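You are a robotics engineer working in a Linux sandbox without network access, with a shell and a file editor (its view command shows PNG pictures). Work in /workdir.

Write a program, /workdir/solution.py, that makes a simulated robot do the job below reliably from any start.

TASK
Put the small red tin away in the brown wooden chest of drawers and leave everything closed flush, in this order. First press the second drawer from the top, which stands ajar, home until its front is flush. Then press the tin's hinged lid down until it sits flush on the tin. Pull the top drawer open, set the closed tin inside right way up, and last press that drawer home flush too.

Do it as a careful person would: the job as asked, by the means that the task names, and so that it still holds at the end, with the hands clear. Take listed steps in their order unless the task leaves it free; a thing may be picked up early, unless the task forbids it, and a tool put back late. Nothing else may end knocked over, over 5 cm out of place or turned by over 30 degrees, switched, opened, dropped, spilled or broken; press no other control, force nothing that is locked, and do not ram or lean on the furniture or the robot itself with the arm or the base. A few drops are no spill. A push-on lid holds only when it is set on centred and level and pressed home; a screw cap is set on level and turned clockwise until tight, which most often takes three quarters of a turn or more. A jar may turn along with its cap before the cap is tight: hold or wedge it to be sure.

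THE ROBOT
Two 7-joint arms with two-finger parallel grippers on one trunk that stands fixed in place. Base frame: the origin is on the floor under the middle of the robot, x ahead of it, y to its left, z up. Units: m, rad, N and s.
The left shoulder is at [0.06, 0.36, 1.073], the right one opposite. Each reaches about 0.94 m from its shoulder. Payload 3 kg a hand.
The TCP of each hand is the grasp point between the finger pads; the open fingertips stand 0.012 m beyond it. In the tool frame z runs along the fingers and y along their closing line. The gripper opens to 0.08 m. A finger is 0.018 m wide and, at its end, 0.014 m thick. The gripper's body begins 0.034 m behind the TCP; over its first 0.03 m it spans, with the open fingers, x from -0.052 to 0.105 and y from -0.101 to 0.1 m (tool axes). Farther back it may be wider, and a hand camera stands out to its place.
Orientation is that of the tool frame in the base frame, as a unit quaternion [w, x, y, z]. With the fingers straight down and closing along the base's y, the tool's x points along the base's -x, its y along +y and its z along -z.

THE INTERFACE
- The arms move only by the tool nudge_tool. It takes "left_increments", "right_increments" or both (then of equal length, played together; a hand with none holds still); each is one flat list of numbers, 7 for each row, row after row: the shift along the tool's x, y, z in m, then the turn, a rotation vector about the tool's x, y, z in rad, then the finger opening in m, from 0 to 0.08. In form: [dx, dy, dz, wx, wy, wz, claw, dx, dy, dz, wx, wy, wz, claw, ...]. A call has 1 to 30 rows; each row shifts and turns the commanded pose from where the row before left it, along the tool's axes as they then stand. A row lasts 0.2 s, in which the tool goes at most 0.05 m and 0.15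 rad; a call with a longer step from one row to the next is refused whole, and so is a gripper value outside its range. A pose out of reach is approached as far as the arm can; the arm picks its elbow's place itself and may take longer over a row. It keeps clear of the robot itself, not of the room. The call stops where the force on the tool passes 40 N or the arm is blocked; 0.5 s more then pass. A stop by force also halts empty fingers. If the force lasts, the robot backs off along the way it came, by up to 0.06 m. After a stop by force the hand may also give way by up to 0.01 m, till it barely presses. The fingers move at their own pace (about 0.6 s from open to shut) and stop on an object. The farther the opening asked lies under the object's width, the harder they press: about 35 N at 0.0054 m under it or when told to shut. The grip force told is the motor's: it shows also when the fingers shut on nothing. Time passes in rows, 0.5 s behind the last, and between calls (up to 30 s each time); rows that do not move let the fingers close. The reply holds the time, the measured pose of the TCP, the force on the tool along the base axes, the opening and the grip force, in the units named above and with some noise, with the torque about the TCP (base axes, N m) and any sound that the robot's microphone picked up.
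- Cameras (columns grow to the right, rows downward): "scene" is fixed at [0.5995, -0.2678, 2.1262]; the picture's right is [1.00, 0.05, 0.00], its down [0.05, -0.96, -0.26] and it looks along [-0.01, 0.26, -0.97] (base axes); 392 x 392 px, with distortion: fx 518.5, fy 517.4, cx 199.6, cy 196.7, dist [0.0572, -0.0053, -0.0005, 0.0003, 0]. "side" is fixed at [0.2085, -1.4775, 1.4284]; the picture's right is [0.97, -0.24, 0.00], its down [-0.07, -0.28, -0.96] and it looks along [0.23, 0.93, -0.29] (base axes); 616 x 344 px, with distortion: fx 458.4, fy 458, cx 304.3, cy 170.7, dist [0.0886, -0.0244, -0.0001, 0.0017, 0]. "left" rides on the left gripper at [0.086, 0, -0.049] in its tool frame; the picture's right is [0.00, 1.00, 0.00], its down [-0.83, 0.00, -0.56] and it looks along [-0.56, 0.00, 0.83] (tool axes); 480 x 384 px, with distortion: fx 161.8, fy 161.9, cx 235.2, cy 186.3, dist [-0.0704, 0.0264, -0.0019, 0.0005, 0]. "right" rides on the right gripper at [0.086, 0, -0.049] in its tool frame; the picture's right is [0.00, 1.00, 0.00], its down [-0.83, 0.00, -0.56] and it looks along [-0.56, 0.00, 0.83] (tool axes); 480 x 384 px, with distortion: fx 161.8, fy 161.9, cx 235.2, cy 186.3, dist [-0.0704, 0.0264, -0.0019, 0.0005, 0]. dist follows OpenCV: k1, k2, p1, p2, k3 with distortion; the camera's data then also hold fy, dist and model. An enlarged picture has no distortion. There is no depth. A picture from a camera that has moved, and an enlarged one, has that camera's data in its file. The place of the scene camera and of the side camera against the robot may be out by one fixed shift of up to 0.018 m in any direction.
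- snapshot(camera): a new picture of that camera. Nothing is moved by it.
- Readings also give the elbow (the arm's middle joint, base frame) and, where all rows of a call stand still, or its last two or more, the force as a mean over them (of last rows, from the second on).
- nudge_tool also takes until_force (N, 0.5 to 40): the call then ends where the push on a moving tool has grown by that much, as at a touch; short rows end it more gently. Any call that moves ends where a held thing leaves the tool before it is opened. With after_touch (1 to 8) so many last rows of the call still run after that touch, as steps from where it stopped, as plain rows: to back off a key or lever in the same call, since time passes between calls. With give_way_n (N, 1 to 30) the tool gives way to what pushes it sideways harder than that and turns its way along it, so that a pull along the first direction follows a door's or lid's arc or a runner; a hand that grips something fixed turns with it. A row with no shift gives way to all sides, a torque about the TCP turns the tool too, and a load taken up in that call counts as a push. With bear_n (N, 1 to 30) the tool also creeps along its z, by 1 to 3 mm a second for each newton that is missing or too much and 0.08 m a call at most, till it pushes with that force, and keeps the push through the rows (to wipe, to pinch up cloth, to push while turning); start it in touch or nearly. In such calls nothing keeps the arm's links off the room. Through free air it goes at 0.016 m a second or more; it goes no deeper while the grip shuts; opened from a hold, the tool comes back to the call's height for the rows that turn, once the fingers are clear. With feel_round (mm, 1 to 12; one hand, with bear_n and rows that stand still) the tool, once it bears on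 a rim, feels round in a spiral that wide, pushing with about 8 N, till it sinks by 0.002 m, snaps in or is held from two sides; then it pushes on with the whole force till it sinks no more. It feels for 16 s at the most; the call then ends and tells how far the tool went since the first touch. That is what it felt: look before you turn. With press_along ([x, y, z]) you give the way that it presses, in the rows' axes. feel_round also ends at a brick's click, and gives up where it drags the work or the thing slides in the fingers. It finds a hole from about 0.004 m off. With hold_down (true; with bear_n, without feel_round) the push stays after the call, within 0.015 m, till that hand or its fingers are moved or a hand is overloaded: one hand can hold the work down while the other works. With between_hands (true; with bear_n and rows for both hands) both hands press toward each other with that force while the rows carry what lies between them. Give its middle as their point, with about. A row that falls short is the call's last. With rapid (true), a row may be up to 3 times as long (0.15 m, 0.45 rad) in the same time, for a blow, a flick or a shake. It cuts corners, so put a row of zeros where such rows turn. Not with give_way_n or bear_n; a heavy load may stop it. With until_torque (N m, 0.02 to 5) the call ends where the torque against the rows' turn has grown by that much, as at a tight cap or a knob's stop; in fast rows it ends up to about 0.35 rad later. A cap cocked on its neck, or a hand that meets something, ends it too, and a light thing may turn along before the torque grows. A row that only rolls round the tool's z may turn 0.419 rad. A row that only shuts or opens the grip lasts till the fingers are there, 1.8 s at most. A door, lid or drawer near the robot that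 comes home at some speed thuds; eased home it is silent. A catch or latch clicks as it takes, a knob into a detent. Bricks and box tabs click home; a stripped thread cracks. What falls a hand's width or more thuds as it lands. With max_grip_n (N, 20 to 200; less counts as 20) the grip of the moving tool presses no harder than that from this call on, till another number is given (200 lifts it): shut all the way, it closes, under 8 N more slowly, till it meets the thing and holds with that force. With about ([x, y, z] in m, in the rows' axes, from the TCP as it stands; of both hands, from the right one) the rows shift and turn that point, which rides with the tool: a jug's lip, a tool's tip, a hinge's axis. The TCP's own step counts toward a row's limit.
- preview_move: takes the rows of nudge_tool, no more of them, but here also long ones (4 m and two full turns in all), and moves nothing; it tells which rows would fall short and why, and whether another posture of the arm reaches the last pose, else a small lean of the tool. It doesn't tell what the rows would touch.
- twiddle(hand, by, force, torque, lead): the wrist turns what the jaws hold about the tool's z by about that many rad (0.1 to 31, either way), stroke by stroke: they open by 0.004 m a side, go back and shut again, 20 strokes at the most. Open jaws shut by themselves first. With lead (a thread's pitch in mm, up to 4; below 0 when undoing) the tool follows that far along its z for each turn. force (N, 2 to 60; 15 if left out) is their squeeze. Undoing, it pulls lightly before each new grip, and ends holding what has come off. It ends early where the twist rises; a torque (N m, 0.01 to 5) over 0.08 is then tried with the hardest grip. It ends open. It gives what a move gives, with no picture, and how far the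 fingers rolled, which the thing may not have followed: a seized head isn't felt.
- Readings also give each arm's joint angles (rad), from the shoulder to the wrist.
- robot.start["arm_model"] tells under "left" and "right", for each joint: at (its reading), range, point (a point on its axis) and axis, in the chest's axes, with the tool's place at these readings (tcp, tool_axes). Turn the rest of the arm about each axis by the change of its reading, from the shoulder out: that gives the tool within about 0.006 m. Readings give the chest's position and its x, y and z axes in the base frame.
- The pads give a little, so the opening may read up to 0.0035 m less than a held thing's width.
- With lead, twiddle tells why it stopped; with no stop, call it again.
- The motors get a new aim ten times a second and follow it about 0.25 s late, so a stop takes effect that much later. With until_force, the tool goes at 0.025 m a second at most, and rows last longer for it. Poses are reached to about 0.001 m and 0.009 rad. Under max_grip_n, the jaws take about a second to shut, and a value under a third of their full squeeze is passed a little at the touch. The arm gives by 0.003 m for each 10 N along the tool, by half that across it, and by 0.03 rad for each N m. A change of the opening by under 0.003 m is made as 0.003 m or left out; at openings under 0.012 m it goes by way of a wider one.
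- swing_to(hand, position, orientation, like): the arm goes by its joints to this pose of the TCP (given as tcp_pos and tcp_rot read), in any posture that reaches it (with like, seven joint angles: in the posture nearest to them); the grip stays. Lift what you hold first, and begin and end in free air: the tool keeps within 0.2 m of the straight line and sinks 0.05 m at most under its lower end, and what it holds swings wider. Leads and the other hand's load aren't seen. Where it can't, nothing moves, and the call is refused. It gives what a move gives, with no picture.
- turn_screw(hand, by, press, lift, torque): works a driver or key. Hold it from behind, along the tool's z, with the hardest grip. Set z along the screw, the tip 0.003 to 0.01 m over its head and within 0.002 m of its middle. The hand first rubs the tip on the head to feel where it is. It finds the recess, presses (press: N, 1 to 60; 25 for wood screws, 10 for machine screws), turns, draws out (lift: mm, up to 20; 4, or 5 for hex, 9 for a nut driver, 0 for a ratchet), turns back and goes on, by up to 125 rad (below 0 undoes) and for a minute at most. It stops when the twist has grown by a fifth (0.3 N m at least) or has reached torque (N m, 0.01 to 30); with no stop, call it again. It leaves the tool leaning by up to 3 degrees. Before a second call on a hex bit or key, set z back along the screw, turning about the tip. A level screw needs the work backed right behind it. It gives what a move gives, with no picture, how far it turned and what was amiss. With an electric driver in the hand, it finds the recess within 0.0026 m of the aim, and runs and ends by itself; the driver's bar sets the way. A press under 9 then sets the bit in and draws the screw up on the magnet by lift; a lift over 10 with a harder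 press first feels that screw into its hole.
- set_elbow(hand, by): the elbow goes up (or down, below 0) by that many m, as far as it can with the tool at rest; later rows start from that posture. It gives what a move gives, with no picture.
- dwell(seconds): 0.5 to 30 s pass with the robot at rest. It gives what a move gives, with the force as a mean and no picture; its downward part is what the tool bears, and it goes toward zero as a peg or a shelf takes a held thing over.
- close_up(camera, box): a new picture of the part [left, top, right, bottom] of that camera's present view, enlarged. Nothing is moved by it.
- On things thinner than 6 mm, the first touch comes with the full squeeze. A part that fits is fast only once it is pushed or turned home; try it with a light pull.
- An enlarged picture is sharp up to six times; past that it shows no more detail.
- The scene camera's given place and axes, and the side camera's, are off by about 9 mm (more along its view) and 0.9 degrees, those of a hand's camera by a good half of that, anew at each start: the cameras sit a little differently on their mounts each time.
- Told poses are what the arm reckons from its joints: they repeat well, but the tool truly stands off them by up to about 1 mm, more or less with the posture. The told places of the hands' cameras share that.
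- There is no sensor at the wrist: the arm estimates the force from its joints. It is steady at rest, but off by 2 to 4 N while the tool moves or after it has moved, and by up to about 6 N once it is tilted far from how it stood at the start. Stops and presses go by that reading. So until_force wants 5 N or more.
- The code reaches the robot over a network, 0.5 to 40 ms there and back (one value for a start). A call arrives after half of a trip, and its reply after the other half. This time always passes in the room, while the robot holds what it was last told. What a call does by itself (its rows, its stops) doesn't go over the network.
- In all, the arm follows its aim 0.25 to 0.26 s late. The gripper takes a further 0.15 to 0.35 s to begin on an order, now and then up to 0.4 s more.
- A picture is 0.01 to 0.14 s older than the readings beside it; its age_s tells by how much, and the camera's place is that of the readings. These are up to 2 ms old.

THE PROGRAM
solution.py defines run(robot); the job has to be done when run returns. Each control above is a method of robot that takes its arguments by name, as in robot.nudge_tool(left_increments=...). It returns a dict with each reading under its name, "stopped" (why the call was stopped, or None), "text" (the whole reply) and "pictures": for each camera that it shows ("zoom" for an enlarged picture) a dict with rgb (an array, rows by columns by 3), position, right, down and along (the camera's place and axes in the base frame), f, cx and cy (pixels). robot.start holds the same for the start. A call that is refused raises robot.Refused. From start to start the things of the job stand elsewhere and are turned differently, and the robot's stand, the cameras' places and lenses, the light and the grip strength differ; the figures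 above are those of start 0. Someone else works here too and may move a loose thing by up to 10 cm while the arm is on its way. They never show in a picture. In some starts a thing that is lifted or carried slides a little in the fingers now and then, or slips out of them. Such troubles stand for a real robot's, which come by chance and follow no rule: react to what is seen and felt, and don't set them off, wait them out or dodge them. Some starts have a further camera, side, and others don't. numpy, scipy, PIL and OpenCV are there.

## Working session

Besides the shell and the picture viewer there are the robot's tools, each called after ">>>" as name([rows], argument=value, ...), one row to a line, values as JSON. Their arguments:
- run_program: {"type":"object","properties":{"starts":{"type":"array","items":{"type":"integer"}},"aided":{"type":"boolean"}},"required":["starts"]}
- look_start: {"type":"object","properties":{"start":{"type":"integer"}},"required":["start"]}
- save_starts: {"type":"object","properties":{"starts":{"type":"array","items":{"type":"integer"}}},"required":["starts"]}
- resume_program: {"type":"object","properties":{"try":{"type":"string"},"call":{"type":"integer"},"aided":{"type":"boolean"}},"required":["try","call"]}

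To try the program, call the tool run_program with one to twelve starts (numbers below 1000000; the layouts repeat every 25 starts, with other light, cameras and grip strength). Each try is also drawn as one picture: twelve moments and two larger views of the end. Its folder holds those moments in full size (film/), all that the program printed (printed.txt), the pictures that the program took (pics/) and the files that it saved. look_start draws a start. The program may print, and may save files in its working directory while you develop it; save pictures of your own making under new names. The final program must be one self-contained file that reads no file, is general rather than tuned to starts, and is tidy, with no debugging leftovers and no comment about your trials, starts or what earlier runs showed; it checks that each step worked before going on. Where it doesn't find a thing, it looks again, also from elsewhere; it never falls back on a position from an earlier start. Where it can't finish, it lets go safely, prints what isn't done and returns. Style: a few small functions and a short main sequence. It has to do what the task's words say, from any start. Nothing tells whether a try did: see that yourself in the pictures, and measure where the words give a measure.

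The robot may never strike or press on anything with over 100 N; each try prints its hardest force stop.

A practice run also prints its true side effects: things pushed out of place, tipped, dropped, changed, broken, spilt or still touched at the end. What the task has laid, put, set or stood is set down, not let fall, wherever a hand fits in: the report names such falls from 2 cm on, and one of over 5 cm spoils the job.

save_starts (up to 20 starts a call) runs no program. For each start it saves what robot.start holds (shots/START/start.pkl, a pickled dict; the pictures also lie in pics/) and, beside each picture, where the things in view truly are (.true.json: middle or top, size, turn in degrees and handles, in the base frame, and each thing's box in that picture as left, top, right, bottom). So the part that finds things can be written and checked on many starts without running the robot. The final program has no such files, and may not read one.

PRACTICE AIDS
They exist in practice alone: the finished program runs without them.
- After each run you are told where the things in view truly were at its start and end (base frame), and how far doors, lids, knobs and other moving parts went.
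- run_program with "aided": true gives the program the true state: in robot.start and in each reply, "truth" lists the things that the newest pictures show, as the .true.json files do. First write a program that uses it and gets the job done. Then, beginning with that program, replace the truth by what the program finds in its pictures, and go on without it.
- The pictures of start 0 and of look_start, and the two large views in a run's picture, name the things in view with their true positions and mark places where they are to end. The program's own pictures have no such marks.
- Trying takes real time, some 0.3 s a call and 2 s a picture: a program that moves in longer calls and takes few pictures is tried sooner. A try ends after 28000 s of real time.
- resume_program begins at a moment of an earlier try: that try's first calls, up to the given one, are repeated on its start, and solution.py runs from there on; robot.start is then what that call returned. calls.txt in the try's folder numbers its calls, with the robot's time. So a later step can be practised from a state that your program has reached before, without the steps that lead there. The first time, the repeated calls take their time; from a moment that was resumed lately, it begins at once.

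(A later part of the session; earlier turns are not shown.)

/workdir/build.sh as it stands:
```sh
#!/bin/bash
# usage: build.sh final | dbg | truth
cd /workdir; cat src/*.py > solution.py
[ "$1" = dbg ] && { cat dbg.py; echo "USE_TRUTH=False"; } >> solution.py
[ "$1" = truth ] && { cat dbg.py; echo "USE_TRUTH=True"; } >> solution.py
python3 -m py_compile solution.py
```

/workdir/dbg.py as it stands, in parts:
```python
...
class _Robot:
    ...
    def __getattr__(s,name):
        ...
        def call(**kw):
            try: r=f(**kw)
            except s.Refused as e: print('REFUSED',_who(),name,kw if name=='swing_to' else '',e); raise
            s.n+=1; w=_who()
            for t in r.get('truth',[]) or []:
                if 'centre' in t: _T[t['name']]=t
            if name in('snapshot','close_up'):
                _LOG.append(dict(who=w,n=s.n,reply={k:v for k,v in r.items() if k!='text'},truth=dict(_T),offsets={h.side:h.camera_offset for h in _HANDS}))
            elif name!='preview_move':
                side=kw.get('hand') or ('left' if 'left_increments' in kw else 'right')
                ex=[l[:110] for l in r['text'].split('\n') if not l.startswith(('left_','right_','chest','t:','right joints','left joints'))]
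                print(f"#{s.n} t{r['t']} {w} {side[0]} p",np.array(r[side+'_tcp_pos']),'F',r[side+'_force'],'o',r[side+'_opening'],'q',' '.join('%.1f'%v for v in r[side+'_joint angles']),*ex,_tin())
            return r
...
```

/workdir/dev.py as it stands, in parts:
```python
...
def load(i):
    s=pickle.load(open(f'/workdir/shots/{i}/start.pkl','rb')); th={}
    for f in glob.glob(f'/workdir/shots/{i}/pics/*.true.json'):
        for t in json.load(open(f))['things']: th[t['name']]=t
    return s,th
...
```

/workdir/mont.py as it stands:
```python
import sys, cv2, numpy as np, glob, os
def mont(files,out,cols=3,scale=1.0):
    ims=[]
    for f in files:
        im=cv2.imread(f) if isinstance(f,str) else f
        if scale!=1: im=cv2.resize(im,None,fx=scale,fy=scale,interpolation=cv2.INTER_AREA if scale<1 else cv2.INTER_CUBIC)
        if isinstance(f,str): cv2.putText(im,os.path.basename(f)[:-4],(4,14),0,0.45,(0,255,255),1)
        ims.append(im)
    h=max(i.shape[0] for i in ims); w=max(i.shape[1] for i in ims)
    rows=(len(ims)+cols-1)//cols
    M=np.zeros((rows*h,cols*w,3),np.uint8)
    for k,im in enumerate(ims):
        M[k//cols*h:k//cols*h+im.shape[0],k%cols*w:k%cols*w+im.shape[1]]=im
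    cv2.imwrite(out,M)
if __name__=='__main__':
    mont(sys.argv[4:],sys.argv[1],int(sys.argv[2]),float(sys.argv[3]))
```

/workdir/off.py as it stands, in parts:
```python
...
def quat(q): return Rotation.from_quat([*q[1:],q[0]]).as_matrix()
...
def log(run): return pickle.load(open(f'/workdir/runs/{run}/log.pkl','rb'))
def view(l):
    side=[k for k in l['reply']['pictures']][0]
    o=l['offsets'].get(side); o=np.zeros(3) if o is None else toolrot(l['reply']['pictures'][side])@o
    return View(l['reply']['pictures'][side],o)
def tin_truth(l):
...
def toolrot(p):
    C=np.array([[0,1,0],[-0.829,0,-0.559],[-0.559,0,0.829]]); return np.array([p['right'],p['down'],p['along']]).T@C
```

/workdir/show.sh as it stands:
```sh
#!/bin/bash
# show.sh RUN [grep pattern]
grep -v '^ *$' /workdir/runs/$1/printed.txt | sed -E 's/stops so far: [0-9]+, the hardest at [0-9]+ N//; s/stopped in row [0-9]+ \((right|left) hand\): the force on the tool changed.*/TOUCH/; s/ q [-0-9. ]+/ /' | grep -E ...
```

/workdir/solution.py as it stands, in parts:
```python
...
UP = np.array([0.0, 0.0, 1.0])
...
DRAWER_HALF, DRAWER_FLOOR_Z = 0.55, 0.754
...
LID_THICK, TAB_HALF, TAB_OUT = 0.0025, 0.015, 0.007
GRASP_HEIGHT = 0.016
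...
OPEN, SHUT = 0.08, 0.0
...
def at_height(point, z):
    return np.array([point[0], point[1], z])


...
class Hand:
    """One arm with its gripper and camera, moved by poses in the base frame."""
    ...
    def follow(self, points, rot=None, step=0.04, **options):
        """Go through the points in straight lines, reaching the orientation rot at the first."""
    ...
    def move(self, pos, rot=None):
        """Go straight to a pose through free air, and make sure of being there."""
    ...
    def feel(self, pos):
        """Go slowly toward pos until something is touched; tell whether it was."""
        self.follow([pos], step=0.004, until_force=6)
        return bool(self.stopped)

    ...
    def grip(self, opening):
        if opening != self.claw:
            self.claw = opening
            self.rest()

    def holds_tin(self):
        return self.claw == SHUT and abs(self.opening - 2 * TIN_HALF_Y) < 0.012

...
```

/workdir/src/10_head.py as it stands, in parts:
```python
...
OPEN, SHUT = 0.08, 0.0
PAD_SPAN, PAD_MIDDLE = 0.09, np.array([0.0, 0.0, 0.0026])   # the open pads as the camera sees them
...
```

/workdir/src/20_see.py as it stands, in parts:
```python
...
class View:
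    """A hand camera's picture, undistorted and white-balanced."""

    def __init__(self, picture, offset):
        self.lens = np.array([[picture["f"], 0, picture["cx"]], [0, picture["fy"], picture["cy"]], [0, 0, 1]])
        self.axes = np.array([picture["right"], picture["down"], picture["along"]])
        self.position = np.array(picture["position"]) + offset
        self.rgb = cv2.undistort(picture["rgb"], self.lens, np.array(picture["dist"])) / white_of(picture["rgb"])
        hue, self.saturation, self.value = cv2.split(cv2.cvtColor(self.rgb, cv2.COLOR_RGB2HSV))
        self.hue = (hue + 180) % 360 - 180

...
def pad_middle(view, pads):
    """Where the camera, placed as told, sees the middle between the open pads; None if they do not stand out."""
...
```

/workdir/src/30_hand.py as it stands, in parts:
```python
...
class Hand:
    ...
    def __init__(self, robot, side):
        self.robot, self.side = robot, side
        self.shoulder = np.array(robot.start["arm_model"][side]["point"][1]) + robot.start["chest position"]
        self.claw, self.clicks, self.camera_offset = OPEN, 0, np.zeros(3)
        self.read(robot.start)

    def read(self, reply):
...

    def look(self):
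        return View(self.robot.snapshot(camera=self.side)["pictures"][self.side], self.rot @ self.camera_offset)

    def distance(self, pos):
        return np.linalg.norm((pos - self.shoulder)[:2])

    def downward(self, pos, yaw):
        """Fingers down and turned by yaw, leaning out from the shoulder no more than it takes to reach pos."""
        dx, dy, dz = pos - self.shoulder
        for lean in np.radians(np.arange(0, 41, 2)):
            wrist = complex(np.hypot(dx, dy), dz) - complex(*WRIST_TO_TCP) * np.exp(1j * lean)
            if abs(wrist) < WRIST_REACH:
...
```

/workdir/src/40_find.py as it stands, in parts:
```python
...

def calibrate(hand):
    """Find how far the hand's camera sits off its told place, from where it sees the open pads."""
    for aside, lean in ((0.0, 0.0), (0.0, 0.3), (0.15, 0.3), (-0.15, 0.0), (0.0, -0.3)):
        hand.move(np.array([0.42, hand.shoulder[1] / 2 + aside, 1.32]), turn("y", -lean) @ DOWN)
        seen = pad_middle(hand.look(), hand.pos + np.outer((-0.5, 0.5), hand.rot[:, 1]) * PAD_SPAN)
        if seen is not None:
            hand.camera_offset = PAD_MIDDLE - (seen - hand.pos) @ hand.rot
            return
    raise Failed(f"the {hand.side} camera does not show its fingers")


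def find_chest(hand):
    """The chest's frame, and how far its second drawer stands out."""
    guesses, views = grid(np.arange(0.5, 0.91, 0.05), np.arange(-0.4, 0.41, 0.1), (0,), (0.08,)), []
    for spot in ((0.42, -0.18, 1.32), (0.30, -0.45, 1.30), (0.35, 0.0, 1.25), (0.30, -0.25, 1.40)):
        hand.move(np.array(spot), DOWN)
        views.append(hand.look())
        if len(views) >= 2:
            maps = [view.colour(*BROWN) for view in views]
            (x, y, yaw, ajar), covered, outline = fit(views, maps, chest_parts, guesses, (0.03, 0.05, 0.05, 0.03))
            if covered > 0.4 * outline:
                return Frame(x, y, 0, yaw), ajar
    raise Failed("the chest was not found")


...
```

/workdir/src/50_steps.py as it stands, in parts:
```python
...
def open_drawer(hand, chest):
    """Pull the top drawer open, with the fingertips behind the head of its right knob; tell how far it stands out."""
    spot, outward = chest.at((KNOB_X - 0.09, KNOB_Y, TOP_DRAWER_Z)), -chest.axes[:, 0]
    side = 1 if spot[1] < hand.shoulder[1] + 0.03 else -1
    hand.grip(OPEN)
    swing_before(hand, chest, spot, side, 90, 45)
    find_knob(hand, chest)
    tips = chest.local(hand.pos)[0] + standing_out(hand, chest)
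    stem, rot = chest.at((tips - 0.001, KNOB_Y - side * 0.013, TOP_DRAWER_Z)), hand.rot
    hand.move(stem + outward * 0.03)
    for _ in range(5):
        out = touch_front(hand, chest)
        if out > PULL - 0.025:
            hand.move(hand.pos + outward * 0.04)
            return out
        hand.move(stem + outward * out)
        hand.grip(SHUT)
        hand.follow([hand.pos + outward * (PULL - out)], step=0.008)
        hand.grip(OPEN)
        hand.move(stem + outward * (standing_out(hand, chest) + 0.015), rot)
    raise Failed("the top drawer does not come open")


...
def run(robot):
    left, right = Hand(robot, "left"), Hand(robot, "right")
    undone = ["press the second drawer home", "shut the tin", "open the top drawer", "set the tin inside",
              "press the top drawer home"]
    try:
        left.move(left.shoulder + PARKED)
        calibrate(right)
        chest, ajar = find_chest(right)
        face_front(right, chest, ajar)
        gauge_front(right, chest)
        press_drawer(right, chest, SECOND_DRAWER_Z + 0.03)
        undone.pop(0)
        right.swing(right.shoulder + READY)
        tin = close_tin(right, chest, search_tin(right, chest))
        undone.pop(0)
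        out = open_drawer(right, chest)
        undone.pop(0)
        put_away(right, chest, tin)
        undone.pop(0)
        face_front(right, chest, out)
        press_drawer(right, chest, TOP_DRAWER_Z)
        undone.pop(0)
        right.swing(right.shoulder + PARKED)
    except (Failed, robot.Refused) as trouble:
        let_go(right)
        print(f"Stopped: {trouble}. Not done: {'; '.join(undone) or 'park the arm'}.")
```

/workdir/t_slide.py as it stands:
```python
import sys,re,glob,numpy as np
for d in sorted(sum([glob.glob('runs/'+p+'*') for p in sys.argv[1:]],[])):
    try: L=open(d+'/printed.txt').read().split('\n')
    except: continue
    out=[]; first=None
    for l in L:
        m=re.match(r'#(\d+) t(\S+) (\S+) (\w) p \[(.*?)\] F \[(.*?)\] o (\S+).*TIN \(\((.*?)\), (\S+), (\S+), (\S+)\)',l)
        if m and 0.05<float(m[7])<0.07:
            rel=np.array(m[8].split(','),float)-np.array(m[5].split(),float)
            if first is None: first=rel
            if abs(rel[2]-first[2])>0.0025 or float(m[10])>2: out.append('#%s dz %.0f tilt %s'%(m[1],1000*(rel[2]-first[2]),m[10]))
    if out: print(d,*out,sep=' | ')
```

View /workdir/v/cal108.png

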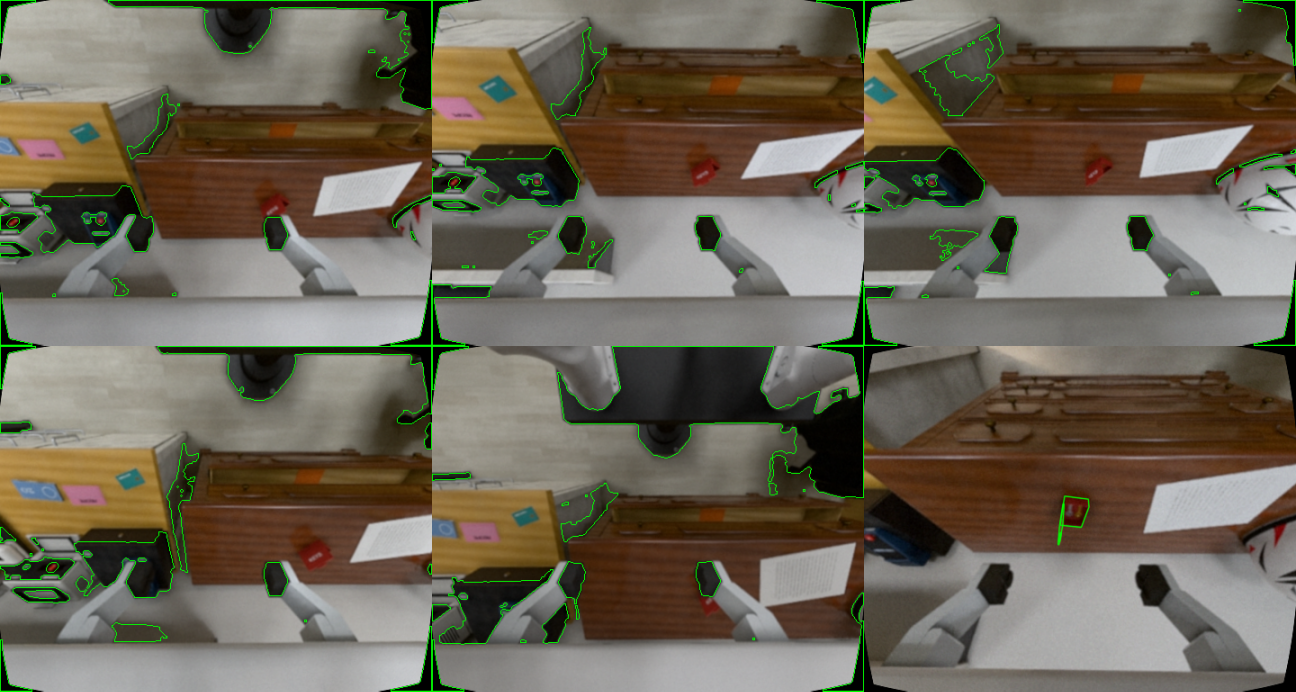

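```bash
cd /workdir && cat > t_off.py <<'EOF'
from off import *
import collections
D=collections.defaultdict(list); N=collections.Counter(); miss=[]
for d in sorted(glob.glob('runs/01[568]*')+glob.glob('runs/02*')):
    rows=[]
    for l in log(d[5:]):
        r=l['reply']; 
        if 'right_opening' not in r: print(r.keys()); break
        if r['right_opening']<0.078: continue
        pos=np.array(r['right_tcp_pos']); rot=quat(r['right_tcp_rot']); v=View(r['pictures']['right'],np.zeros(3)); w=l['who'].split('/')[-2]
        seen=pad_middle(v,pos+np.outer((-.5,.5),rot[:,1])*PAD_SPAN); N[w]+=1
        if seen is not None: rows.append((w,PAD_MIDDLE-(seen-pos)@rot,r['right_opening']))
    med=np.median([o for _,o,_ in rows],axis=0)
    for w,o,op in rows: D[w].append([*(o-med)*1000,(op-0.08)*1000])
    if 'start108' in d: print([(w,(o*1000).round(1)) for w,o,_ in rows])
for w in D:
    a=np.array(D[w]); print(w,len(a),'of',N[w],'mean',a.mean(0),'sd',a.std(0),'max',np.abs(a).max(0))
a=np.vstack(list(D.values())); print(np.corrcoef(a.T)[3])
EOF
python3 t_off.py
```

```text
dict_keys(['stopped', 'taken', 'truth', 'pictures'])
dict_keys(['stopped', 'taken', 'truth', 'pictures'])
dict_keys(['stopped', 'taken', 'truth', 'pictures'])
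dict_keys(['stopped', 'taken', 'truth', 'pictures'])
dict_keys(['stopped', 'taken', 'truth', 'pictures'])
dict_keys(['stopped', 'taken', 'truth', 'pictures'])
dict_keys(['stopped', 'taken', 'truth', 'pictures'])
dict_keys(['stopped', 'taken', 'truth', 'pictures'])
dict_keys(['stopped', 'taken', 'truth', 'pictures'])
[]
dict_keys(['stopped', 'taken', 'truth', 'pictures'])
dict_keys(['stopped', 'taken', 'truth', 'pictures'])
dict_keys(['stopped', 'taken', 'truth', 'pictures'])
dict_keys(['stopped', 'taken', 'truth', 'pictures'])
dict_keys(['stopped', 'taken', 'truth', 'pictures'])
dict_keys(['stopped', 'taken', 'truth', 'pictures'])
dict_keys(['stopped', 'taken', 'truth', 'pictures'])
dict_keys(['stopped', 'taken', 'truth', 'pictures'])
dict_keys(['stopped', 'taken', 'truth', 'pictures'])
dict_keys(['stopped', 'taken', 'truth', 'pictures'])
dict_keys(['stopped', 'taken', 'truth', 'pictures'])
dict_keys(['stopped', 'taken', 'truth', 'pictures'])
dict_keys(['stopped', 'taken', 'truth', 'pictures'])
dict_keys(['stopped', 'taken', 'truth', 'pictures'])
dict_keys(['stopped', 'taken', 'truth', 'pictures'])
dict_keys(['stopped', 'taken', 'truth', 'pictures'])
dict_keys(['stopped', 'taken', 'truth', 'pictures'])
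dict_keys(['stopped', 'taken', 'truth', 'pictures'])
dict_keys(['stopped', 'taken', 'truth', 'pictures'])
dict_keys(['stopped', 'taken', 'truth', 'pictures'])
dict_keys(['stopped', 'taken', 'truth', 'pictures'])
dict_keys(['stopped', 'taken', 'truth', 'pictures'])
dict_keys(['stopped', 'taken', 'truth', 'pictures'])
dict_keys(['stopped', 'taken', 'truth', 'pictures'])
numpy/_core/fromnumeric.py:3860: RuntimeWarning: Mean of empty slice.
  return _methods._mean(a, axis=axis, dtype=dtype,
numpy/_core/_methods.py:144: RuntimeWarning: invalid value encountered in scalar divide
  ret = ret.dtype.type(ret / rcount)
Traceback (most recent call last):
  File "/workdir/t_off.py", line 18, in <module>
    a=np.vstack(list(D.values())); print(np.corrcoef(a.T)[3])
ValueError: need at least one array to concatenate
```

```bash
cd /workdir && cat > t_off.py <<'EOF'
from off import *
import collections,re
D=collections.defaultdict(list); N=collections.Counter(); firsts=collections.Counter()
for d in sorted(glob.glob('runs/01[568]*')+glob.glob('runs/02*')):
    rows=[]; op={int(m[0]):float(m[1]) for m in re.findall(r'#(\d+) t.*? o (\S+)',open(d+'/printed.txt').read())}
    for l in log(d[5:]):
        p=l['reply']['pictures']['right']; o=op[max(k for k in op if k<l['n'])]
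        if o<0.078: continue
        rot=toolrot(p); pos=np.array(p['position'])-rot@(0.086,0,-0.049); v=View(p,np.zeros(3)); w=l['who'].split('/')[-2]
        seen=pad_middle(v,pos+np.outer((-.5,.5),rot[:,1])*PAD_SPAN); N[w]+=1
        if seen is not None: rows.append((w,PAD_MIDDLE-(seen-pos)@rot,o))
    med=np.median([o for _,o,_ in rows],axis=0)
    for w,o,q in rows: D[w].append([*(o-med)*1000,(q-0.08)*1000])
    if 'start108' in d: print([(w,(o*1000).round(1)) for w,o,_ in rows])
for w in D:
    a=np.array(D[w]); print(w,len(a),'of',N[w],'mean',a.mean(0),'sd',a.std(0),'max',np.abs(a).max(0))
a=np.vstack(list(D.values())); print(np.corrcoef(a.T)[3])
EOF
python3 t_off.py
```

```text
[('calibrate', array([ 4.3,  2.7, -4.5])), ('search_tin', array([ 4. ,  2.8, -4.5])), ('hover', array([ 4.3,  2.9, -4.4])), ('hover', array([ 4.5,  2.9, -4.5])), ('hover', array([ 4.1,  2.9, -4.2])), ('put_away', array([ 4. ,  2.8, -4.2]))]
calibrate 33 of 37 mean [ 0.043  0.006 -0.038 -0.   ] sd [0.069 0.037 0.051 0.065] max [0.236 0.136 0.209 0.2  ]
find_chest 54 of 66 mean [ 0.025 -0.001  0.058  0.002] sd [0.206 0.056 0.225 0.071] max [1.01  0.226 1.066 0.2  ]
search_tin 32 of 33 mean [ 0.059 -0.117 -0.175 -0.122] sd [0.249 0.068 0.208 0.175] max [0.611 0.226 0.628 0.5  ]
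hover 61 of 80 mean [-0.217  0.009  0.174 -0.116] sd [0.353 0.141 0.363 0.17 ] max [1.36  0.559 1.21  0.5  ]
put_away 32 of 32 mean [-0.086  0.06   0.077 -0.219] sd [0.348 0.1   0.192 0.124] max [1.491 0.422 0.736 0.5  ]
[-0.175 -0.028  0.205  1.   ]
```

```bash
cd /workdir && python3 - <<'EOF'
p='src/20_see.py'; s=open(p).read()
s=s.replace("    def __init__(self, picture, offset):","    def __init__(self, picture):").replace('np.array(picture["position"]) + offset','np.array(picture["position"])')
open(p,'w').write(s)
p='src/30_hand.py'; s=open(p).read()
s=s.replace("self.claw, self.clicks, self.camera_offset = OPEN, 0, np.zeros(3)","self.claw, self.clicks, self.camera_offsets = OPEN, 0, []")
old=s[s.index("    def look(self):"):s.index("    def distance(self")]
new='''    def look(self):
        """A new view, the camera's told place corrected by where the open pads have stood in the views so far."""
        view = View(self.robot.snapshot(camera=self.side)["pictures"][self.side])
        seen = pad_middle(view, self.pos + np.outer((-0.5, 0.5), self.rot[:, 1]) * PAD_SPAN)
        if self.claw == OPEN and seen is not None:
            self.camera_offsets.append(PAD_MIDDLE - (seen - self.pos) @ self.rot)
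        if self.camera_offsets:
            view.position += self.rot @ np.median(self.camera_offsets, axis=0)
        return view

'''
s=s.replace(old,new); open(p,'w').write(s)
p='src/40_find.py'; s=open(p).read()
s=s.replace(s[s.index("def calibrate("):s.index("def find_chest(")],""); open(p,'w').write(s)
p='src/50_steps.py'; s=open(p).read()
s=s.replace("        calibrate(right)\n",""); open(p,'w').write(s)
p='dbg.py'; s=open(p).read()
s=s.replace("offsets={h.side:h.camera_offset for h in _HANDS}","offsets={h.side:np.median(h.camera_offsets,axis=0) if h.camera_offsets else None for h in _HANDS}"); open(p,'w').write(s)
p='off.py'; s=open(p).read()
s=s.replace("    return View(l['reply']['pictures'][side],o)","    v=View(l['reply']['pictures'][side]); v.position+=o; return v"); open(p,'w').write(s)
EOF
./build.sh dbg; awk 'length>120{print FILENAME": "FNR": "length}' src/*.py; python3 - <<'EOF'
import pickle,glob,numpy as np
P=[];
for f in sorted(glob.glob('/workdir/shots/*/start.pkl')):
    s=pickle.load(open(f,'rb')); P.append([*s['left_tcp_pos'],*s['right_tcp_pos'],*s['right_tcp_rot'],s['right_opening'],*s['chest position']])
P=np.array(P); np.set_printoptions(precision=3,suppress=True,linewidth=200); print(len(P)); print(P.min(0)); print(P.max(0))
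EOF
```

```text
30
[ 0.291  0.122  1.205  0.405 -0.377  1.201 -0.001 -0.001  1.     0.     0.08  -0.    -0.     1.073]
[0.64  0.51  1.31  0.611 0.07  1.308 0.    0.002 1.    0.002 0.08  0.    0.    1.073]
```

>>> run_program(starts=[108,2008,2033,2024,2019,2004,2012,2003], aided=true)

```text
start 108: the program ran to its end; ended at 209 s after 116 calls; force stops 0; side effects: none; picture: runs/021_start108/film.png
truly, at the start (base frame, m): chest second drawer middle [0.655, 0.24, 0.604], slid to 0.08 (shut 0.0, open 0.308); key tin lid middle [0.743, 0.04, 1.037], turned to 90.0 degrees (shut 0.0, open 100.0); chest top drawer middle [0.735, 0.24, 0.804], slid to 0.0 (shut 0.0, open 0.308); key tin middle [0.761, 0.066, 0.993], turned 145.0 degrees; door key middle [0.754, 0.055, 0.984], turned 145.0 degrees; door key middle [0.769, 0.076, 0.984], turned 145.0 degrees
truly, at the end (base frame, m): chest second drawer middle [0.735, 0.24, 0.604], slid to 0.0 (shut 0.0, open 0.308); key tin lid middle [0.737, 0.257, 0.782], turned to -0.0 degrees (shut 0.0, open 100.0); chest top drawer middle [0.735, 0.24, 0.804], slid to 0.0 (shut 0.0, open 0.308); key tin middle [0.737, 0.256, 0.767], turned 177.0 degrees
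truly, parts that move: chest second drawer slides from 0 (shut) to 308 (open) mm: 80 at the start, -0 to 80 on the way, 0 at the end; key tin lid turns from 0 (shut) to 100 (open) degrees: 90 at the start, -0 to 90 on the way, -0 at the end; chest top drawer slides from 0 (shut) to 308 (open) mm: 0 at the start, 0 to 260.7 on the way, 0 at the end

start 2008: the program ran to its end; ended at 215 s after 120 calls; force stops 0; side effects: none; picture: runs/021_start2008/film.png
truly, at the start (base frame, m): chest second drawer middle [0.655, 0.24, 0.604], slid to 0.08 (shut 0.0, open 0.308); key tin lid middle [0.743, 0.04, 1.037], turned to 90.0 degrees (shut 0.0, open 100.0); chest top drawer middle [0.735, 0.24, 0.804], slid to 0.0 (shut 0.0, open 0.308); key tin middle [0.761, 0.066, 0.993], turned 145.0 degrees; door key middle [0.754, 0.055, 0.984], turned 145.0 degrees; door key middle [0.769, 0.076, 0.984], turned 145.0 degrees; letter middle [0.71, 0.38, 0.981], turned 12.0 degrees
truly, at the end (base frame, m): chest second drawer middle [0.735, 0.24, 0.604], slid to 0.0 (shut 0.0, open 0.308); key tin lid middle [0.737, 0.241, 0.782], turned to -0.0 degrees (shut 0.0, open 100.0); chest top drawer middle [0.735, 0.24, 0.804], slid to 0.0 (shut 0.0, open 0.308); key tin middle [0.737, 0.24, 0.767], turned -180.0 degrees
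truly, parts that move: chest second drawer slides from 0 (shut) to 308 (open) mm: 80 at the start, -0 to 80 on the way, 0 at the end; key tin lid turns from 0 (shut) to 100 (open) degrees: 90 at the start, -0 to 90 on the way, -0 at the end; chest top drawer slides from 0 (shut) to 308 (open) mm: 0 at the start, 0 to 261.5 on the way, 0 at the end; chest third drawer slides from 0 (shut) to 308 (open) mm: 0 at the start, 0 to 0 on the way, 0 at the end

start 2033: the program ran to its end; ended at 200 s after 113 calls; force stops 0; side effects: none; picture: runs/021_start2033/film.png
truly, at the start (base frame, m): chest second drawer middle [0.655, 0.24, 0.604], slid to 0.08 (shut 0.0, open 0.308); key tin lid middle [0.743, 0.04, 1.037], turned to 90.0 degrees (shut 0.0, open 100.0); chest top drawer middle [0.735, 0.24, 0.804], slid to 0.0 (shut 0.0, open 0.308); key tin middle [0.761, 0.066, 0.993], turned 145.0 degrees; door key middle [0.754, 0.055, 0.984], turned 145.0 degrees; door key middle [0.769, 0.076, 0.984], turned 145.0 degrees; letter middle [0.71, 0.38, 0.981], turned 12.0 degrees
truly, at the end (base frame, m): chest second drawer middle [0.735, 0.24, 0.604], slid to 0.0 (shut 0.0, open 0.308); key tin lid middle [0.736, 0.241, 0.782], turned to -0.0 degrees (shut 0.0, open 100.0); chest top drawer middle [0.735, 0.24, 0.804], slid to 0.0 (shut 0.0, open 0.308); key tin middle [0.736, 0.24, 0.767], turned -180.0 degrees
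truly, parts that move: chest second drawer slides from 0 (shut) to 308 (open) mm: 80 at the start, -0 to 80 on the way, 0 at the end; key tin lid turns from 0 (shut) to 100 (open) degrees: 90 at the start, -0 to 90 on the way, -0 at the end; chest top drawer slides from 0 (shut) to 308 (open) mm: 0 at the start, 0 to 258.7 on the way, 0 at the end

start 2024: the program ran to its end; ended at 216 s after 116 calls; force stops 0; side effects: none; picture: runs/021_start2024/film.png
truly, at the start (base frame, m): chest second drawer middle [0.805, -0.11, 0.604], slid to 0.08 (shut 0.0, open 0.308); key tin lid middle [0.867, -0.357, 1.037], turned to 90.0 degrees (shut 0.0, open 100.0); chest top drawer middle [0.885, -0.11, 0.804], slid to 0.0 (shut 0.0, open 0.308); key tin middle [0.872, -0.325, 0.993], turned 170.0 degrees; door key middle [0.87, -0.338, 0.984], turned 170.0 degrees
truly, at the end (base frame, m): chest second drawer middle [0.885, -0.11, 0.604], slid to 0.0 (shut 0.0, open 0.308); key tin lid middle [0.886, -0.111, 0.782], turned to -0.0 degrees (shut 0.0, open 100.0); chest top drawer middle [0.885, -0.11, 0.804], slid to 0.0 (shut 0.0, open 0.308); key tin middle [0.886, -0.112, 0.767], turned -180.0 degrees
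truly, parts that move: chest second drawer slides from 0 (shut) to 308 (open) mm: 80 at the start, -0 to 80 on the way, 0 at the end; key tin lid turns from 0 (shut) to 100 (open) degrees: 90 at the start, -0 to 90 on the way, -0 at the end; chest top drawer slides from 0 (shut) to 308 (open) mm: 0 at the start, 0 to 257.9 on the way, 0 at the end; chest third drawer slides from 0 (shut) to 308 (open) mm: 0 at the start, 0 to 0 on the way, 0 at the end

start 2019: the program ran to its end; ended at 210 s after 113 calls; force stops 0; side effects: none; picture: runs/021_start2019/film.png
truly, at the start (base frame, m): chest second drawer middle [0.705, -0.06, 0.604], slid to 0.08 (shut 0.0, open 0.308); key tin lid middle [0.869, -0.186, 1.037], turned to 90.0 degrees (shut 0.0, open 100.0); chest top drawer middle [0.785, -0.06, 0.804], slid to 0.0 (shut 0.0, open 0.308); key tin middle [0.852, -0.213, 0.993], turned -32.0 degrees; motocross helmet middle [0.821, 0.446, 1.103], turned -128.0 degrees; letter middle [0.76, 0.08, 0.981], turned 12.0 degrees; door key middle [0.845, -0.224, 0.984], turned -32.0 degrees; door key middle [0.859, -0.202, 0.984], turned -32.0 degrees
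truly, at the end (base frame, m): chest second drawer middle [0.785, -0.06, 0.604], slid to 0.0 (shut 0.0, open 0.308); key tin lid middle [0.789, -0.059, 0.782], turned to -0.0 degrees (shut 0.0, open 100.0); chest top drawer middle [0.785, -0.06, 0.804], slid to 0.0 (shut 0.0, open 0.308); key tin middle [0.789, -0.058, 0.767], turned 0.0 degrees
truly, parts that move: chest second drawer slides from 0 (shut) to 308 (open) mm: 80 at the start, -0 to 80 on the way, 0 at the end; key tin lid turns from 0 (shut) to 100 (open) degrees: 90 at the start, -0 to 90 on the way, -0 at the end; chest top drawer slides from 0 (shut) to 308 (open) mm: 0 at the start, 0 to 257.3 on the way, 0 at the end; chest third drawer slides from 0 (shut) to 308 (open) mm: 0 at the start, 0 to 0 on the way, 0 at the end

start 2004: the program ran to its end; ended at 188 s after 100 calls; force stops 0; side effects: none; picture: runs/021_start2004/film.png
truly, at the start (base frame, m): chest second drawer middle [0.655, -0.16, 0.604], slid to 0.08 (shut 0.0, open 0.308); key tin lid middle [0.64, -0.378, 1.037], turned to 90.0 degrees (shut 0.0, open 100.0); chest top drawer middle [0.735, -0.16, 0.804], slid to 0.0 (shut 0.0, open 0.308); key tin middle [0.672, -0.374, 0.993], turned 97.0 degrees; door key middle [0.659, -0.376, 0.984], turned 97.0 degrees; door key middle [0.685, -0.373, 0.984], turned 97.0 degrees; letter middle [0.71, -0.02, 0.981], turned 12.0 degrees; motocross helmet middle [0.771, 0.346, 1.103], turned -128.0 degrees
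truly, at the end (base frame, m): chest second drawer middle [0.735, -0.16, 0.604], slid to 0.0 (shut 0.0, open 0.308); key tin lid middle [0.729, -0.164, 0.782], turned to -0.0 degrees (shut 0.0, open 100.0); chest top drawer middle [0.735, -0.16, 0.804], slid to 0.0 (shut 0.0, open 0.308); key tin middle [0.729, -0.165, 0.767], turned -179.0 degrees
truly, parts that move: chest second drawer slides from 0 (shut) to 308 (open) mm: 80 at the start, -0 to 80 on the way, 0 at the end; key tin lid turns from 0 (shut) to 100 (open) degrees: 90 at the start, -0 to 90 on the way, -0 at the end; chest top drawer slides from 0 (shut) to 308 (open) mm: 0 at the start, 0 to 251.3 on the way, 0 at the end

start 2012: the program ran to its end; ended at 188 s after 104 calls; force stops 0; side effects: none; picture: runs/021_start2012/film.png
truly, at the start (base frame, m): chest second drawer middle [0.755, -0.16, 0.604], slid to 0.08 (shut 0.0, open 0.308); key tin lid middle [0.798, -0.38, 1.037], turned to 90.0 degrees (shut 0.0, open 100.0); chest top drawer middle [0.835, -0.16, 0.804], slid to 0.0 (shut 0.0, open 0.308); key tin middle [0.782, -0.352, 0.993], turned -150.0 degrees; door key middle [0.776, -0.341, 0.984], turned -150.0 degrees; door key middle [0.789, -0.363, 0.984], turned -150.0 degrees
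truly, at the end (base frame, m): chest second drawer middle [0.835, -0.16, 0.604], slid to 0.0 (shut 0.0, open 0.308); key tin lid middle [0.835, -0.161, 0.782], turned to -0.0 degrees (shut 0.0, open 100.0); chest top drawer middle [0.835, -0.16, 0.804], slid to 0.0 (shut 0.0, open 0.308); key tin middle [0.835, -0.162, 0.767], turned -180.0 degrees
truly, parts that move: chest second drawer slides from 0 (shut) to 308 (open) mm: 80 at the start, -0 to 80 on the way, 0 at the end; key tin lid turns from 0 (shut) to 100 (open) degrees: 90 at the start, -0 to 90 on the way, -0 at the end; chest top drawer slides from 0 (shut) to 308 (open) mm: 0 at the start, 0 to 254.4 on the way, 0 at the end; chest third drawer slides from 0 (shut) to 308 (open) mm: 0 at the start, 0 to 0 on the way, 0 at the end

start 2003: the program ran to its end; ended at 204 s after 114 calls; force stops 0; side effects: none; picture: runs/021_start2003/film.png
truly, at the start (base frame, m): chest second drawer middle [0.755, -0.11, 0.604], slid to 0.08 (shut 0.0, open 0.308); key tin lid middle [0.811, -0.285, 1.037], turned to 90.0 degrees (shut 0.0, open 100.0); chest top drawer middle [0.835, -0.11, 0.804], slid to 0.0 (shut 0.0, open 0.308); key tin middle [0.825, -0.256, 0.993], turned 154.0 degrees; motocross helmet middle [0.871, 0.396, 1.103], turned -128.0 degrees
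truly, at the end (base frame, m): chest second drawer middle [0.835, -0.11, 0.604], slid to 0.0 (shut 0.0, open 0.308); key tin lid middle [0.845, -0.109, 0.782], turned to -0.0 degrees (shut 0.0, open 100.0); chest top drawer middle [0.835, -0.11, 0.804], slid to 0.0 (shut 0.0, open 0.308); key tin middle [0.845, -0.11, 0.767], turned -180.0 degrees
truly, parts that move: chest second drawer slides from 0 (shut) to 308 (open) mm: 80 at the start, -0 to 80 on the way, 0 at the end; key tin lid turns from 0 (shut) to 100 (open) degrees: 90 at the start, -0 to 90 on the way, -0 at the end; chest top drawer slides from 0 (shut) to 308 (open) mm: 0 at the start, 0 to 264.7 on the way, 0 at the end; chest third drawer slides from 0 (shut) to 308 (open) mm: 0 at the start, 0 to 0 on the way, 0 at the end
```

```bash
cd /workdir; python3 summ.py 021 | cut -c1-250; python3 t_slide.py 021; grep -h 'FIT find_chest\|FIT knob' runs/021*/printed.txt; grep -h 'FIT.*hover' runs/021*/printed.txt | sed -E 's/.* Q(\S+) err \[(.*)\]/\1 \2/' | python3 -c "
import sys,numpy as np
a=np.array([l.split() for l in sys.stdin],float); print(len(a),a.min(0),a.max(0))"
```

```text
021_start108 d2 29 pull 11 d1 18 lid 16 clicks 1 looks 5 z [np.float64(0.779)] tilt#84 6 tilt#85 6 tilt#86 6 tilt#87 4 tilt#88 5 tilt#89 5
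021_start2003 d2 21 pull 11 d1 10 lid 12 clicks 1 looks 5 z [np.float64(0.771)]
021_start2004 d2 17 pull 16 d1 15 lid 0 clicks 1 looks 4 z [np.float64(0.771)]
021_start2008 d2 26 pull 12 d1 17 lid 15 clicks 1 looks 5 z [np.float64(0.77)]
021_start2012 d2 12 pull 25 d1 22 lid 9 clicks 1 looks 4 z [np.float64(0.77)]
021_start2019 d2 16 pull 15 d1 16 lid 0 clicks 1 looks 5 z [np.float64(0.77)]
021_start2024 d2 28 pull 20 d1 23 lid 0 clicks 1 looks 5 z [np.float64(0.768)]
021_start2033 d2 13 pull 23 d1 23 lid 0 clicks 1 looks 5 z [np.float64(0.769)] REFUSED open_drawer/swing_before/swing swing_to {'hand': 'right', 'position': [0.47321556405608756, 
runs/021_start108 | #84 dz -7 tilt 6 | #85 dz -8 tilt 6 | #86 dz -7 tilt 6 | #87 dz -7 tilt 4
FIT find_chest [0.591 0.205 0.004 0.076] Q0.71 err [ 0.    -0.035  0.004 -0.004]
FIT knob [ 0.563 -0.189  0.83 ] err [-0.     0.001 -0.   ]
FIT find_chest [ 0.683 -0.126 -0.002  0.075] Q0.69 err [-0.008 -0.016 -0.002 -0.005]
FIT knob [ 0.662 -0.54   0.831] err [-0.001  0.     0.001]
FIT find_chest [ 0.589 -0.171  0.016  0.081] Q0.68 err [-0.002 -0.011  0.016  0.001]
FIT knob [ 0.57  -0.593  0.832] err [ 0.007 -0.003  0.002]
FIT find_chest [0.576 0.212 0.013 0.075] Q0.71 err [-0.015 -0.028  0.013 -0.005]
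FIT knob [ 0.564 -0.19   0.832] err [0.001 0.    0.002]
FIT find_chest [ 0.685 -0.174  0.005  0.075] Q0.69 err [-0.006 -0.014  0.005 -0.005]
FIT knob [ 0.666 -0.591  0.833] err [ 0.003 -0.001  0.003]
FIT find_chest [ 0.622 -0.071  0.006  0.071] Q0.68 err [-0.019 -0.011  0.006 -0.009]
FIT knob [ 0.615 -0.489  0.829] err [ 0.002  0.001 -0.001]
FIT find_chest [ 0.742 -0.132 -0.001  0.075] Q0.69 err [ 0.001 -0.022 -0.001 -0.005]
FIT knob [ 0.713 -0.543  0.832] err [ 0.    -0.003  0.002]
FIT find_chest [0.6   0.212 0.005 0.081] Q0.72 err [ 0.009 -0.028  0.005  0.001]
FIT knob [ 0.563 -0.189  0.83 ] err [0.    0.001 0.   ]
38 [ 0.93  -0.002 -0.004 -0.012 -0.398] [0.98  0.003 0.001 0.025 0.012]
```

```bash
cd /workdir && ./show.sh 021_start108 '^#(8[0-9]|9[0-2]) |put_away/tin_in' 200; ./show.sh 021_start2008 '^#(8[5-9]|9[0-4]) ' 200; cat > t_pic.py <<'EOF'
from off import *
fs=sorted(glob.glob('runs/021_start108/film/*')); print(fs)
EOF
python3 t_pic.py
```

```text
#81 t149.3 put_away/take_tin/move r p [0.697 0.031 1.036] F [0.9, 0.4, -0.8] o 0.08 
#82 t152.1 put_away/take_tin/feel r p [0.697 0.031 0.996] F [-0.2, -0.6, 0.7] o 0.08 
#83 t154.0 put_away/take_tin/grip/rest r p [0.697 0.03  0.996] F [-0.3, -0.2, -0.2] o 0.0597 TIN ((0.697, 0.03, 0.993), 143.0, 0, -0.0)
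#84 t155.2 put_away/set_down/carry r p [0.697 0.031 1.016] F [0.6, -0.9, -1.9] o 0.0608 TIN ((0.697, 0.031, 1.006), 143.0, 6, 0.0)
#85 t158.4 put_away/set_down/carry r p [0.479 0.24  1.015] F [0.3, -1.4, -2.7] o 0.0608 TIN ((0.479, 0.241, 1.004), -180.0, 6, -0.0)
#86 t160.8 put_away/set_down/carry r p [0.48  0.241 0.81 ] F [0.7, -0.7, -1.5] o 0.0608 TIN ((0.48, 0.241, 0.8), -180.0, 6, -0.0)
#87 t163.5 put_away/set_down/feel r p [0.479 0.241 0.779] F [2.3, -0.3, -1.3] o 0.0605 TOUCH
#88 t165.3 put_away/set_down/grip/rest r p [0.479 0.242 0.78 ] F [2.2, -0.5, -0.9] o 0.08 TIN ((0.479, 0.248, 0.77), 179.0, 5, 0.0)
#89 t166.1 put_away/set_down r p [0.479 0.245 0.78 ] F [1.0, -0.3, -1.1] o 0.08 TIN ((0.479, 0.251, 0.77), 179.0, 5, 0.0)
#90 t168.0 put_away/set_down/move r p [0.479 0.244 1.04 ] F [1.1, 0.2, 0.6] o 0.08 TIN ((0.477, 0.256, 0.767), 177.0, 0, -0.0)
FIT put_away/tin_in [ 0.478  0.255  3.099 -0.166] Q0.89 err [ 0.001 -0.001  0.01  -0.166]
#92 t172.0 face_front/grip/rest r p [0.479 0.244 1.039] F [0.8, -0.4, 1.4] o 0.0 
#85 t156.3 put_away/take_tin/feel r p [0.697 0.033 0.996] F [0.7, -0.3, 2.3] o 0.0798 
#86 t158.2 put_away/take_tin/grip/rest r p [0.697 0.033 0.996] F [0.7, -0.2, 2.3] o 0.0596 TIN ((0.697, 0.033, 0.993), 143.0, 0, -0.0)
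#87 t159.3 put_away/set_down/carry r p [0.697 0.033 1.016] F [1.9, 0.4, -1.7] o 0.0596 TIN ((0.697, 0.033, 1.013), 143.0, 0, -0.0)
#88 t162.5 put_away/set_down/carry r p [0.477 0.241 1.016] F [1.8, 0.0, 1.0] o 0.0596 TIN ((0.477, 0.241, 1.012), -180.0, 0, -0.0)
#89 t164.9 put_away/set_down/carry r p [0.476 0.239 0.81 ] F [2.4, -0.6, -0.6] o 0.0596 TIN ((0.476, 0.239, 0.807), -180.0, 0, -0.0)
#90 t167.9 put_away/set_down/feel r p [0.476 0.24  0.77 ] F [1.4, 0.9, -0.2] o 0.0596 TOUCH
#91 t169.3 put_away/set_down/grip/rest r p [0.476 0.24  0.77 ] F [1.8, 0.5, 0.4] o 0.0798 
#92 t170.1 put_away/set_down r p [0.476 0.242 0.77 ] F [1.5, 0.0, 0.1] o 0.0798 
#93 t172.1 put_away/set_down/move r p [0.476 0.241 1.04 ] F [2.7, 0.1, -0.2] o 0.0798 
['runs/021_start108/film/00_0s.png', 'runs/021_start108/film/01_18s.png', 'runs/021_start108/film/02_30s.png', 'runs/021_start108/film/03_50s.png', 'runs/021_start108/film/04_68s.png', 'runs/021_start108/film/05_79s.png', 'runs/021_start108/film/06_97s.png', 'runs/021_start108/film/07_113s.png', 'runs/021_start108/film/08_138s.png', 'runs/021_start108/film/09_163s.png', 'runs/021_start108/film/10_183s.png', 'runs/021_start108/film/11_209s.png']
```

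```bash
cd /workdir && python3 - <<'EOF'
p='src/50_steps.py'; s=open(p).read()
s=s.replace('''    hand.grip(OPEN)
    hand.follow([hand.pos + hand.rot @ tab * TAB_OUT / 2])
''','''    hand.grip(OPEN)
    if stands:
        hand.feel(spot + UP * GRASP_HEIGHT)     # a tin that has slid in the fingers hangs by its tab on a pad
    hand.follow([hand.pos + hand.rot @ tab * TAB_OUT])
''')
open(p,'w').write(s)
EOF
./build.sh dbg && cat >> solution.py <<'EOF'

def _run(robot):
    h=Hand.__new__(Hand); h.robot,h.side=robot,'right'; h.shoulder=np.array([0.06,-0.36,1.073]); h.claw,h.clicks,h.camera_offsets=SHUT,0,[]; h.read(robot.start)
    print([t for t in robot.start['truth'] if t['name']=='key tin'])
    spot=np.array([0.479,0.241,DRAWER_FLOOR_Z]); tab=np.array([0,1,0])@h.rot
    stands=h.feel(spot) and h.holds_tin()
    h.grip(OPEN)
    if stands: h.feel(spot+UP*GRASP_HEIGHT)
    h.follow([h.pos+h.rot@tab*TAB_OUT])
    for k in range(4): h.follow([h.pos+UP*0.008])
    h.move(at_height(h.pos,1.04))
EOF
```

```text
(no output)
```

>>> resume_program(try="021_start108", call=86, aided=true)

```text
start 108: the program ran to its end; ended at 172 s after 9 calls; force stops 0; side effects: none; picture: runs/022_start108/film.png
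truly, at the start (base frame, m): chest second drawer middle [0.655, 0.24, 0.604], slid to 0.08 (shut 0.0, open 0.308); key tin lid middle [0.743, 0.04, 1.037], turned to 90.0 degrees (shut 0.0, open 100.0); chest top drawer middle [0.735, 0.24, 0.804], slid to 0.0 (shut 0.0, open 0.308); key tin middle [0.761, 0.066, 0.993], turned 145.0 degrees; door key middle [0.754, 0.055, 0.984], turned 145.0 degrees; door key middle [0.769, 0.076, 0.984], turned 145.0 degrees
truly, at the end (base frame, m): chest second drawer middle [0.735, 0.24, 0.604], slid to 0.0 (shut 0.0, open 0.308); key tin lid middle [0.478, 0.248, 0.782], turned to 0.0 degrees (shut 0.0, open 100.0); chest top drawer middle [0.475, 0.24, 0.804], slid to 0.2597 (shut 0.0, open 0.308); key tin middle [0.478, 0.246, 0.767], turned 179.0 degrees; chest top drawer top [0.54, 0.24, 0.754], turned -90.0 degrees; letter middle [0.71, 0.38, 0.981], turned 12.0 degrees; polishing cloth middle [0.54, 0.44, 0.755], its own corners [[0.388, 0.517, 0.755], [0.388, 0.512, 0.756], [0.689, 0.513, 0.756], [0.689, 0.513, 0.755]], 52% lying open; polishing cloth middle [0.54, -0.01, 0.755], its own corners [[0.388, 0.067, 0.755], [0.388, 0.062, 0.756], [0.689, 0.063, 0.756], [0.689, 0.063, 0.755]], 52% lying open
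truly, parts that move: chest second drawer slides from 0 (shut) to 308 (open) mm: 80 at the start, -0 to 80 on the way, 0 at the end; key tin lid turns from 0 (shut) to 100 (open) degrees: 90 at the start, -0 to 90 on the way, 0 at the end; chest top drawer slides from 0 (shut) to 308 (open) mm: 0 at the start, 0 to 260.7 on the way, 259.7 at the end
```

```bash
cd /workdir && ./show.sh 022_start108 . 260
```

```text
[{'name': 'key tin', 'centre': [0.48, 0.241, 0.8], 'size': [0.09, 0.06, 0.026], 'yaw': -180.0, 'tilt': 6, 'foot_top_z': [0.784, 0.816]}]
#1 t163.4 feel r p [0.478 0.241 0.779] F [2.2, -0.7, -1.6] o 0.0601 TOUCH
#2 t165.3 grip/rest r p [0.478 0.241 0.78 ] F [2.1, -0.8, -0.9] o 0.08 TIN ((0.478, 0.248, 0.769), 179.0, 5, 0.0)
#3 t166.4 feel r p [0.478 0.241 0.77 ] F [-0.2, -0.4, 0.4] o 0.08 TIN ((0.478, 0.246, 0.767), 179.0, 0, 0.0)
#4 t167.2  r p [0.479 0.247 0.77 ] F [0.7, -0.7, 0.5] o 0.08 
#5 t167.9  r p [0.479 0.247 0.778] F [1.2, -0.7, 1.0] o 0.08 
#6 t168.7  r p [0.479 0.247 0.786] F [0.3, -0.3, -0.1] o 0.08 
#7 t169.5  r p [0.479 0.247 0.794] F [0.7, -0.1, -0.3] o 0.08 
#8 t170.2  r p [0.478 0.247 0.801] F [1.2, -0.5, 0.0] o 0.08 
#9 t172.0 move r p [0.479 0.247 1.04 ] F [1.2, -0.9, -0.2] o 0.08 
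```

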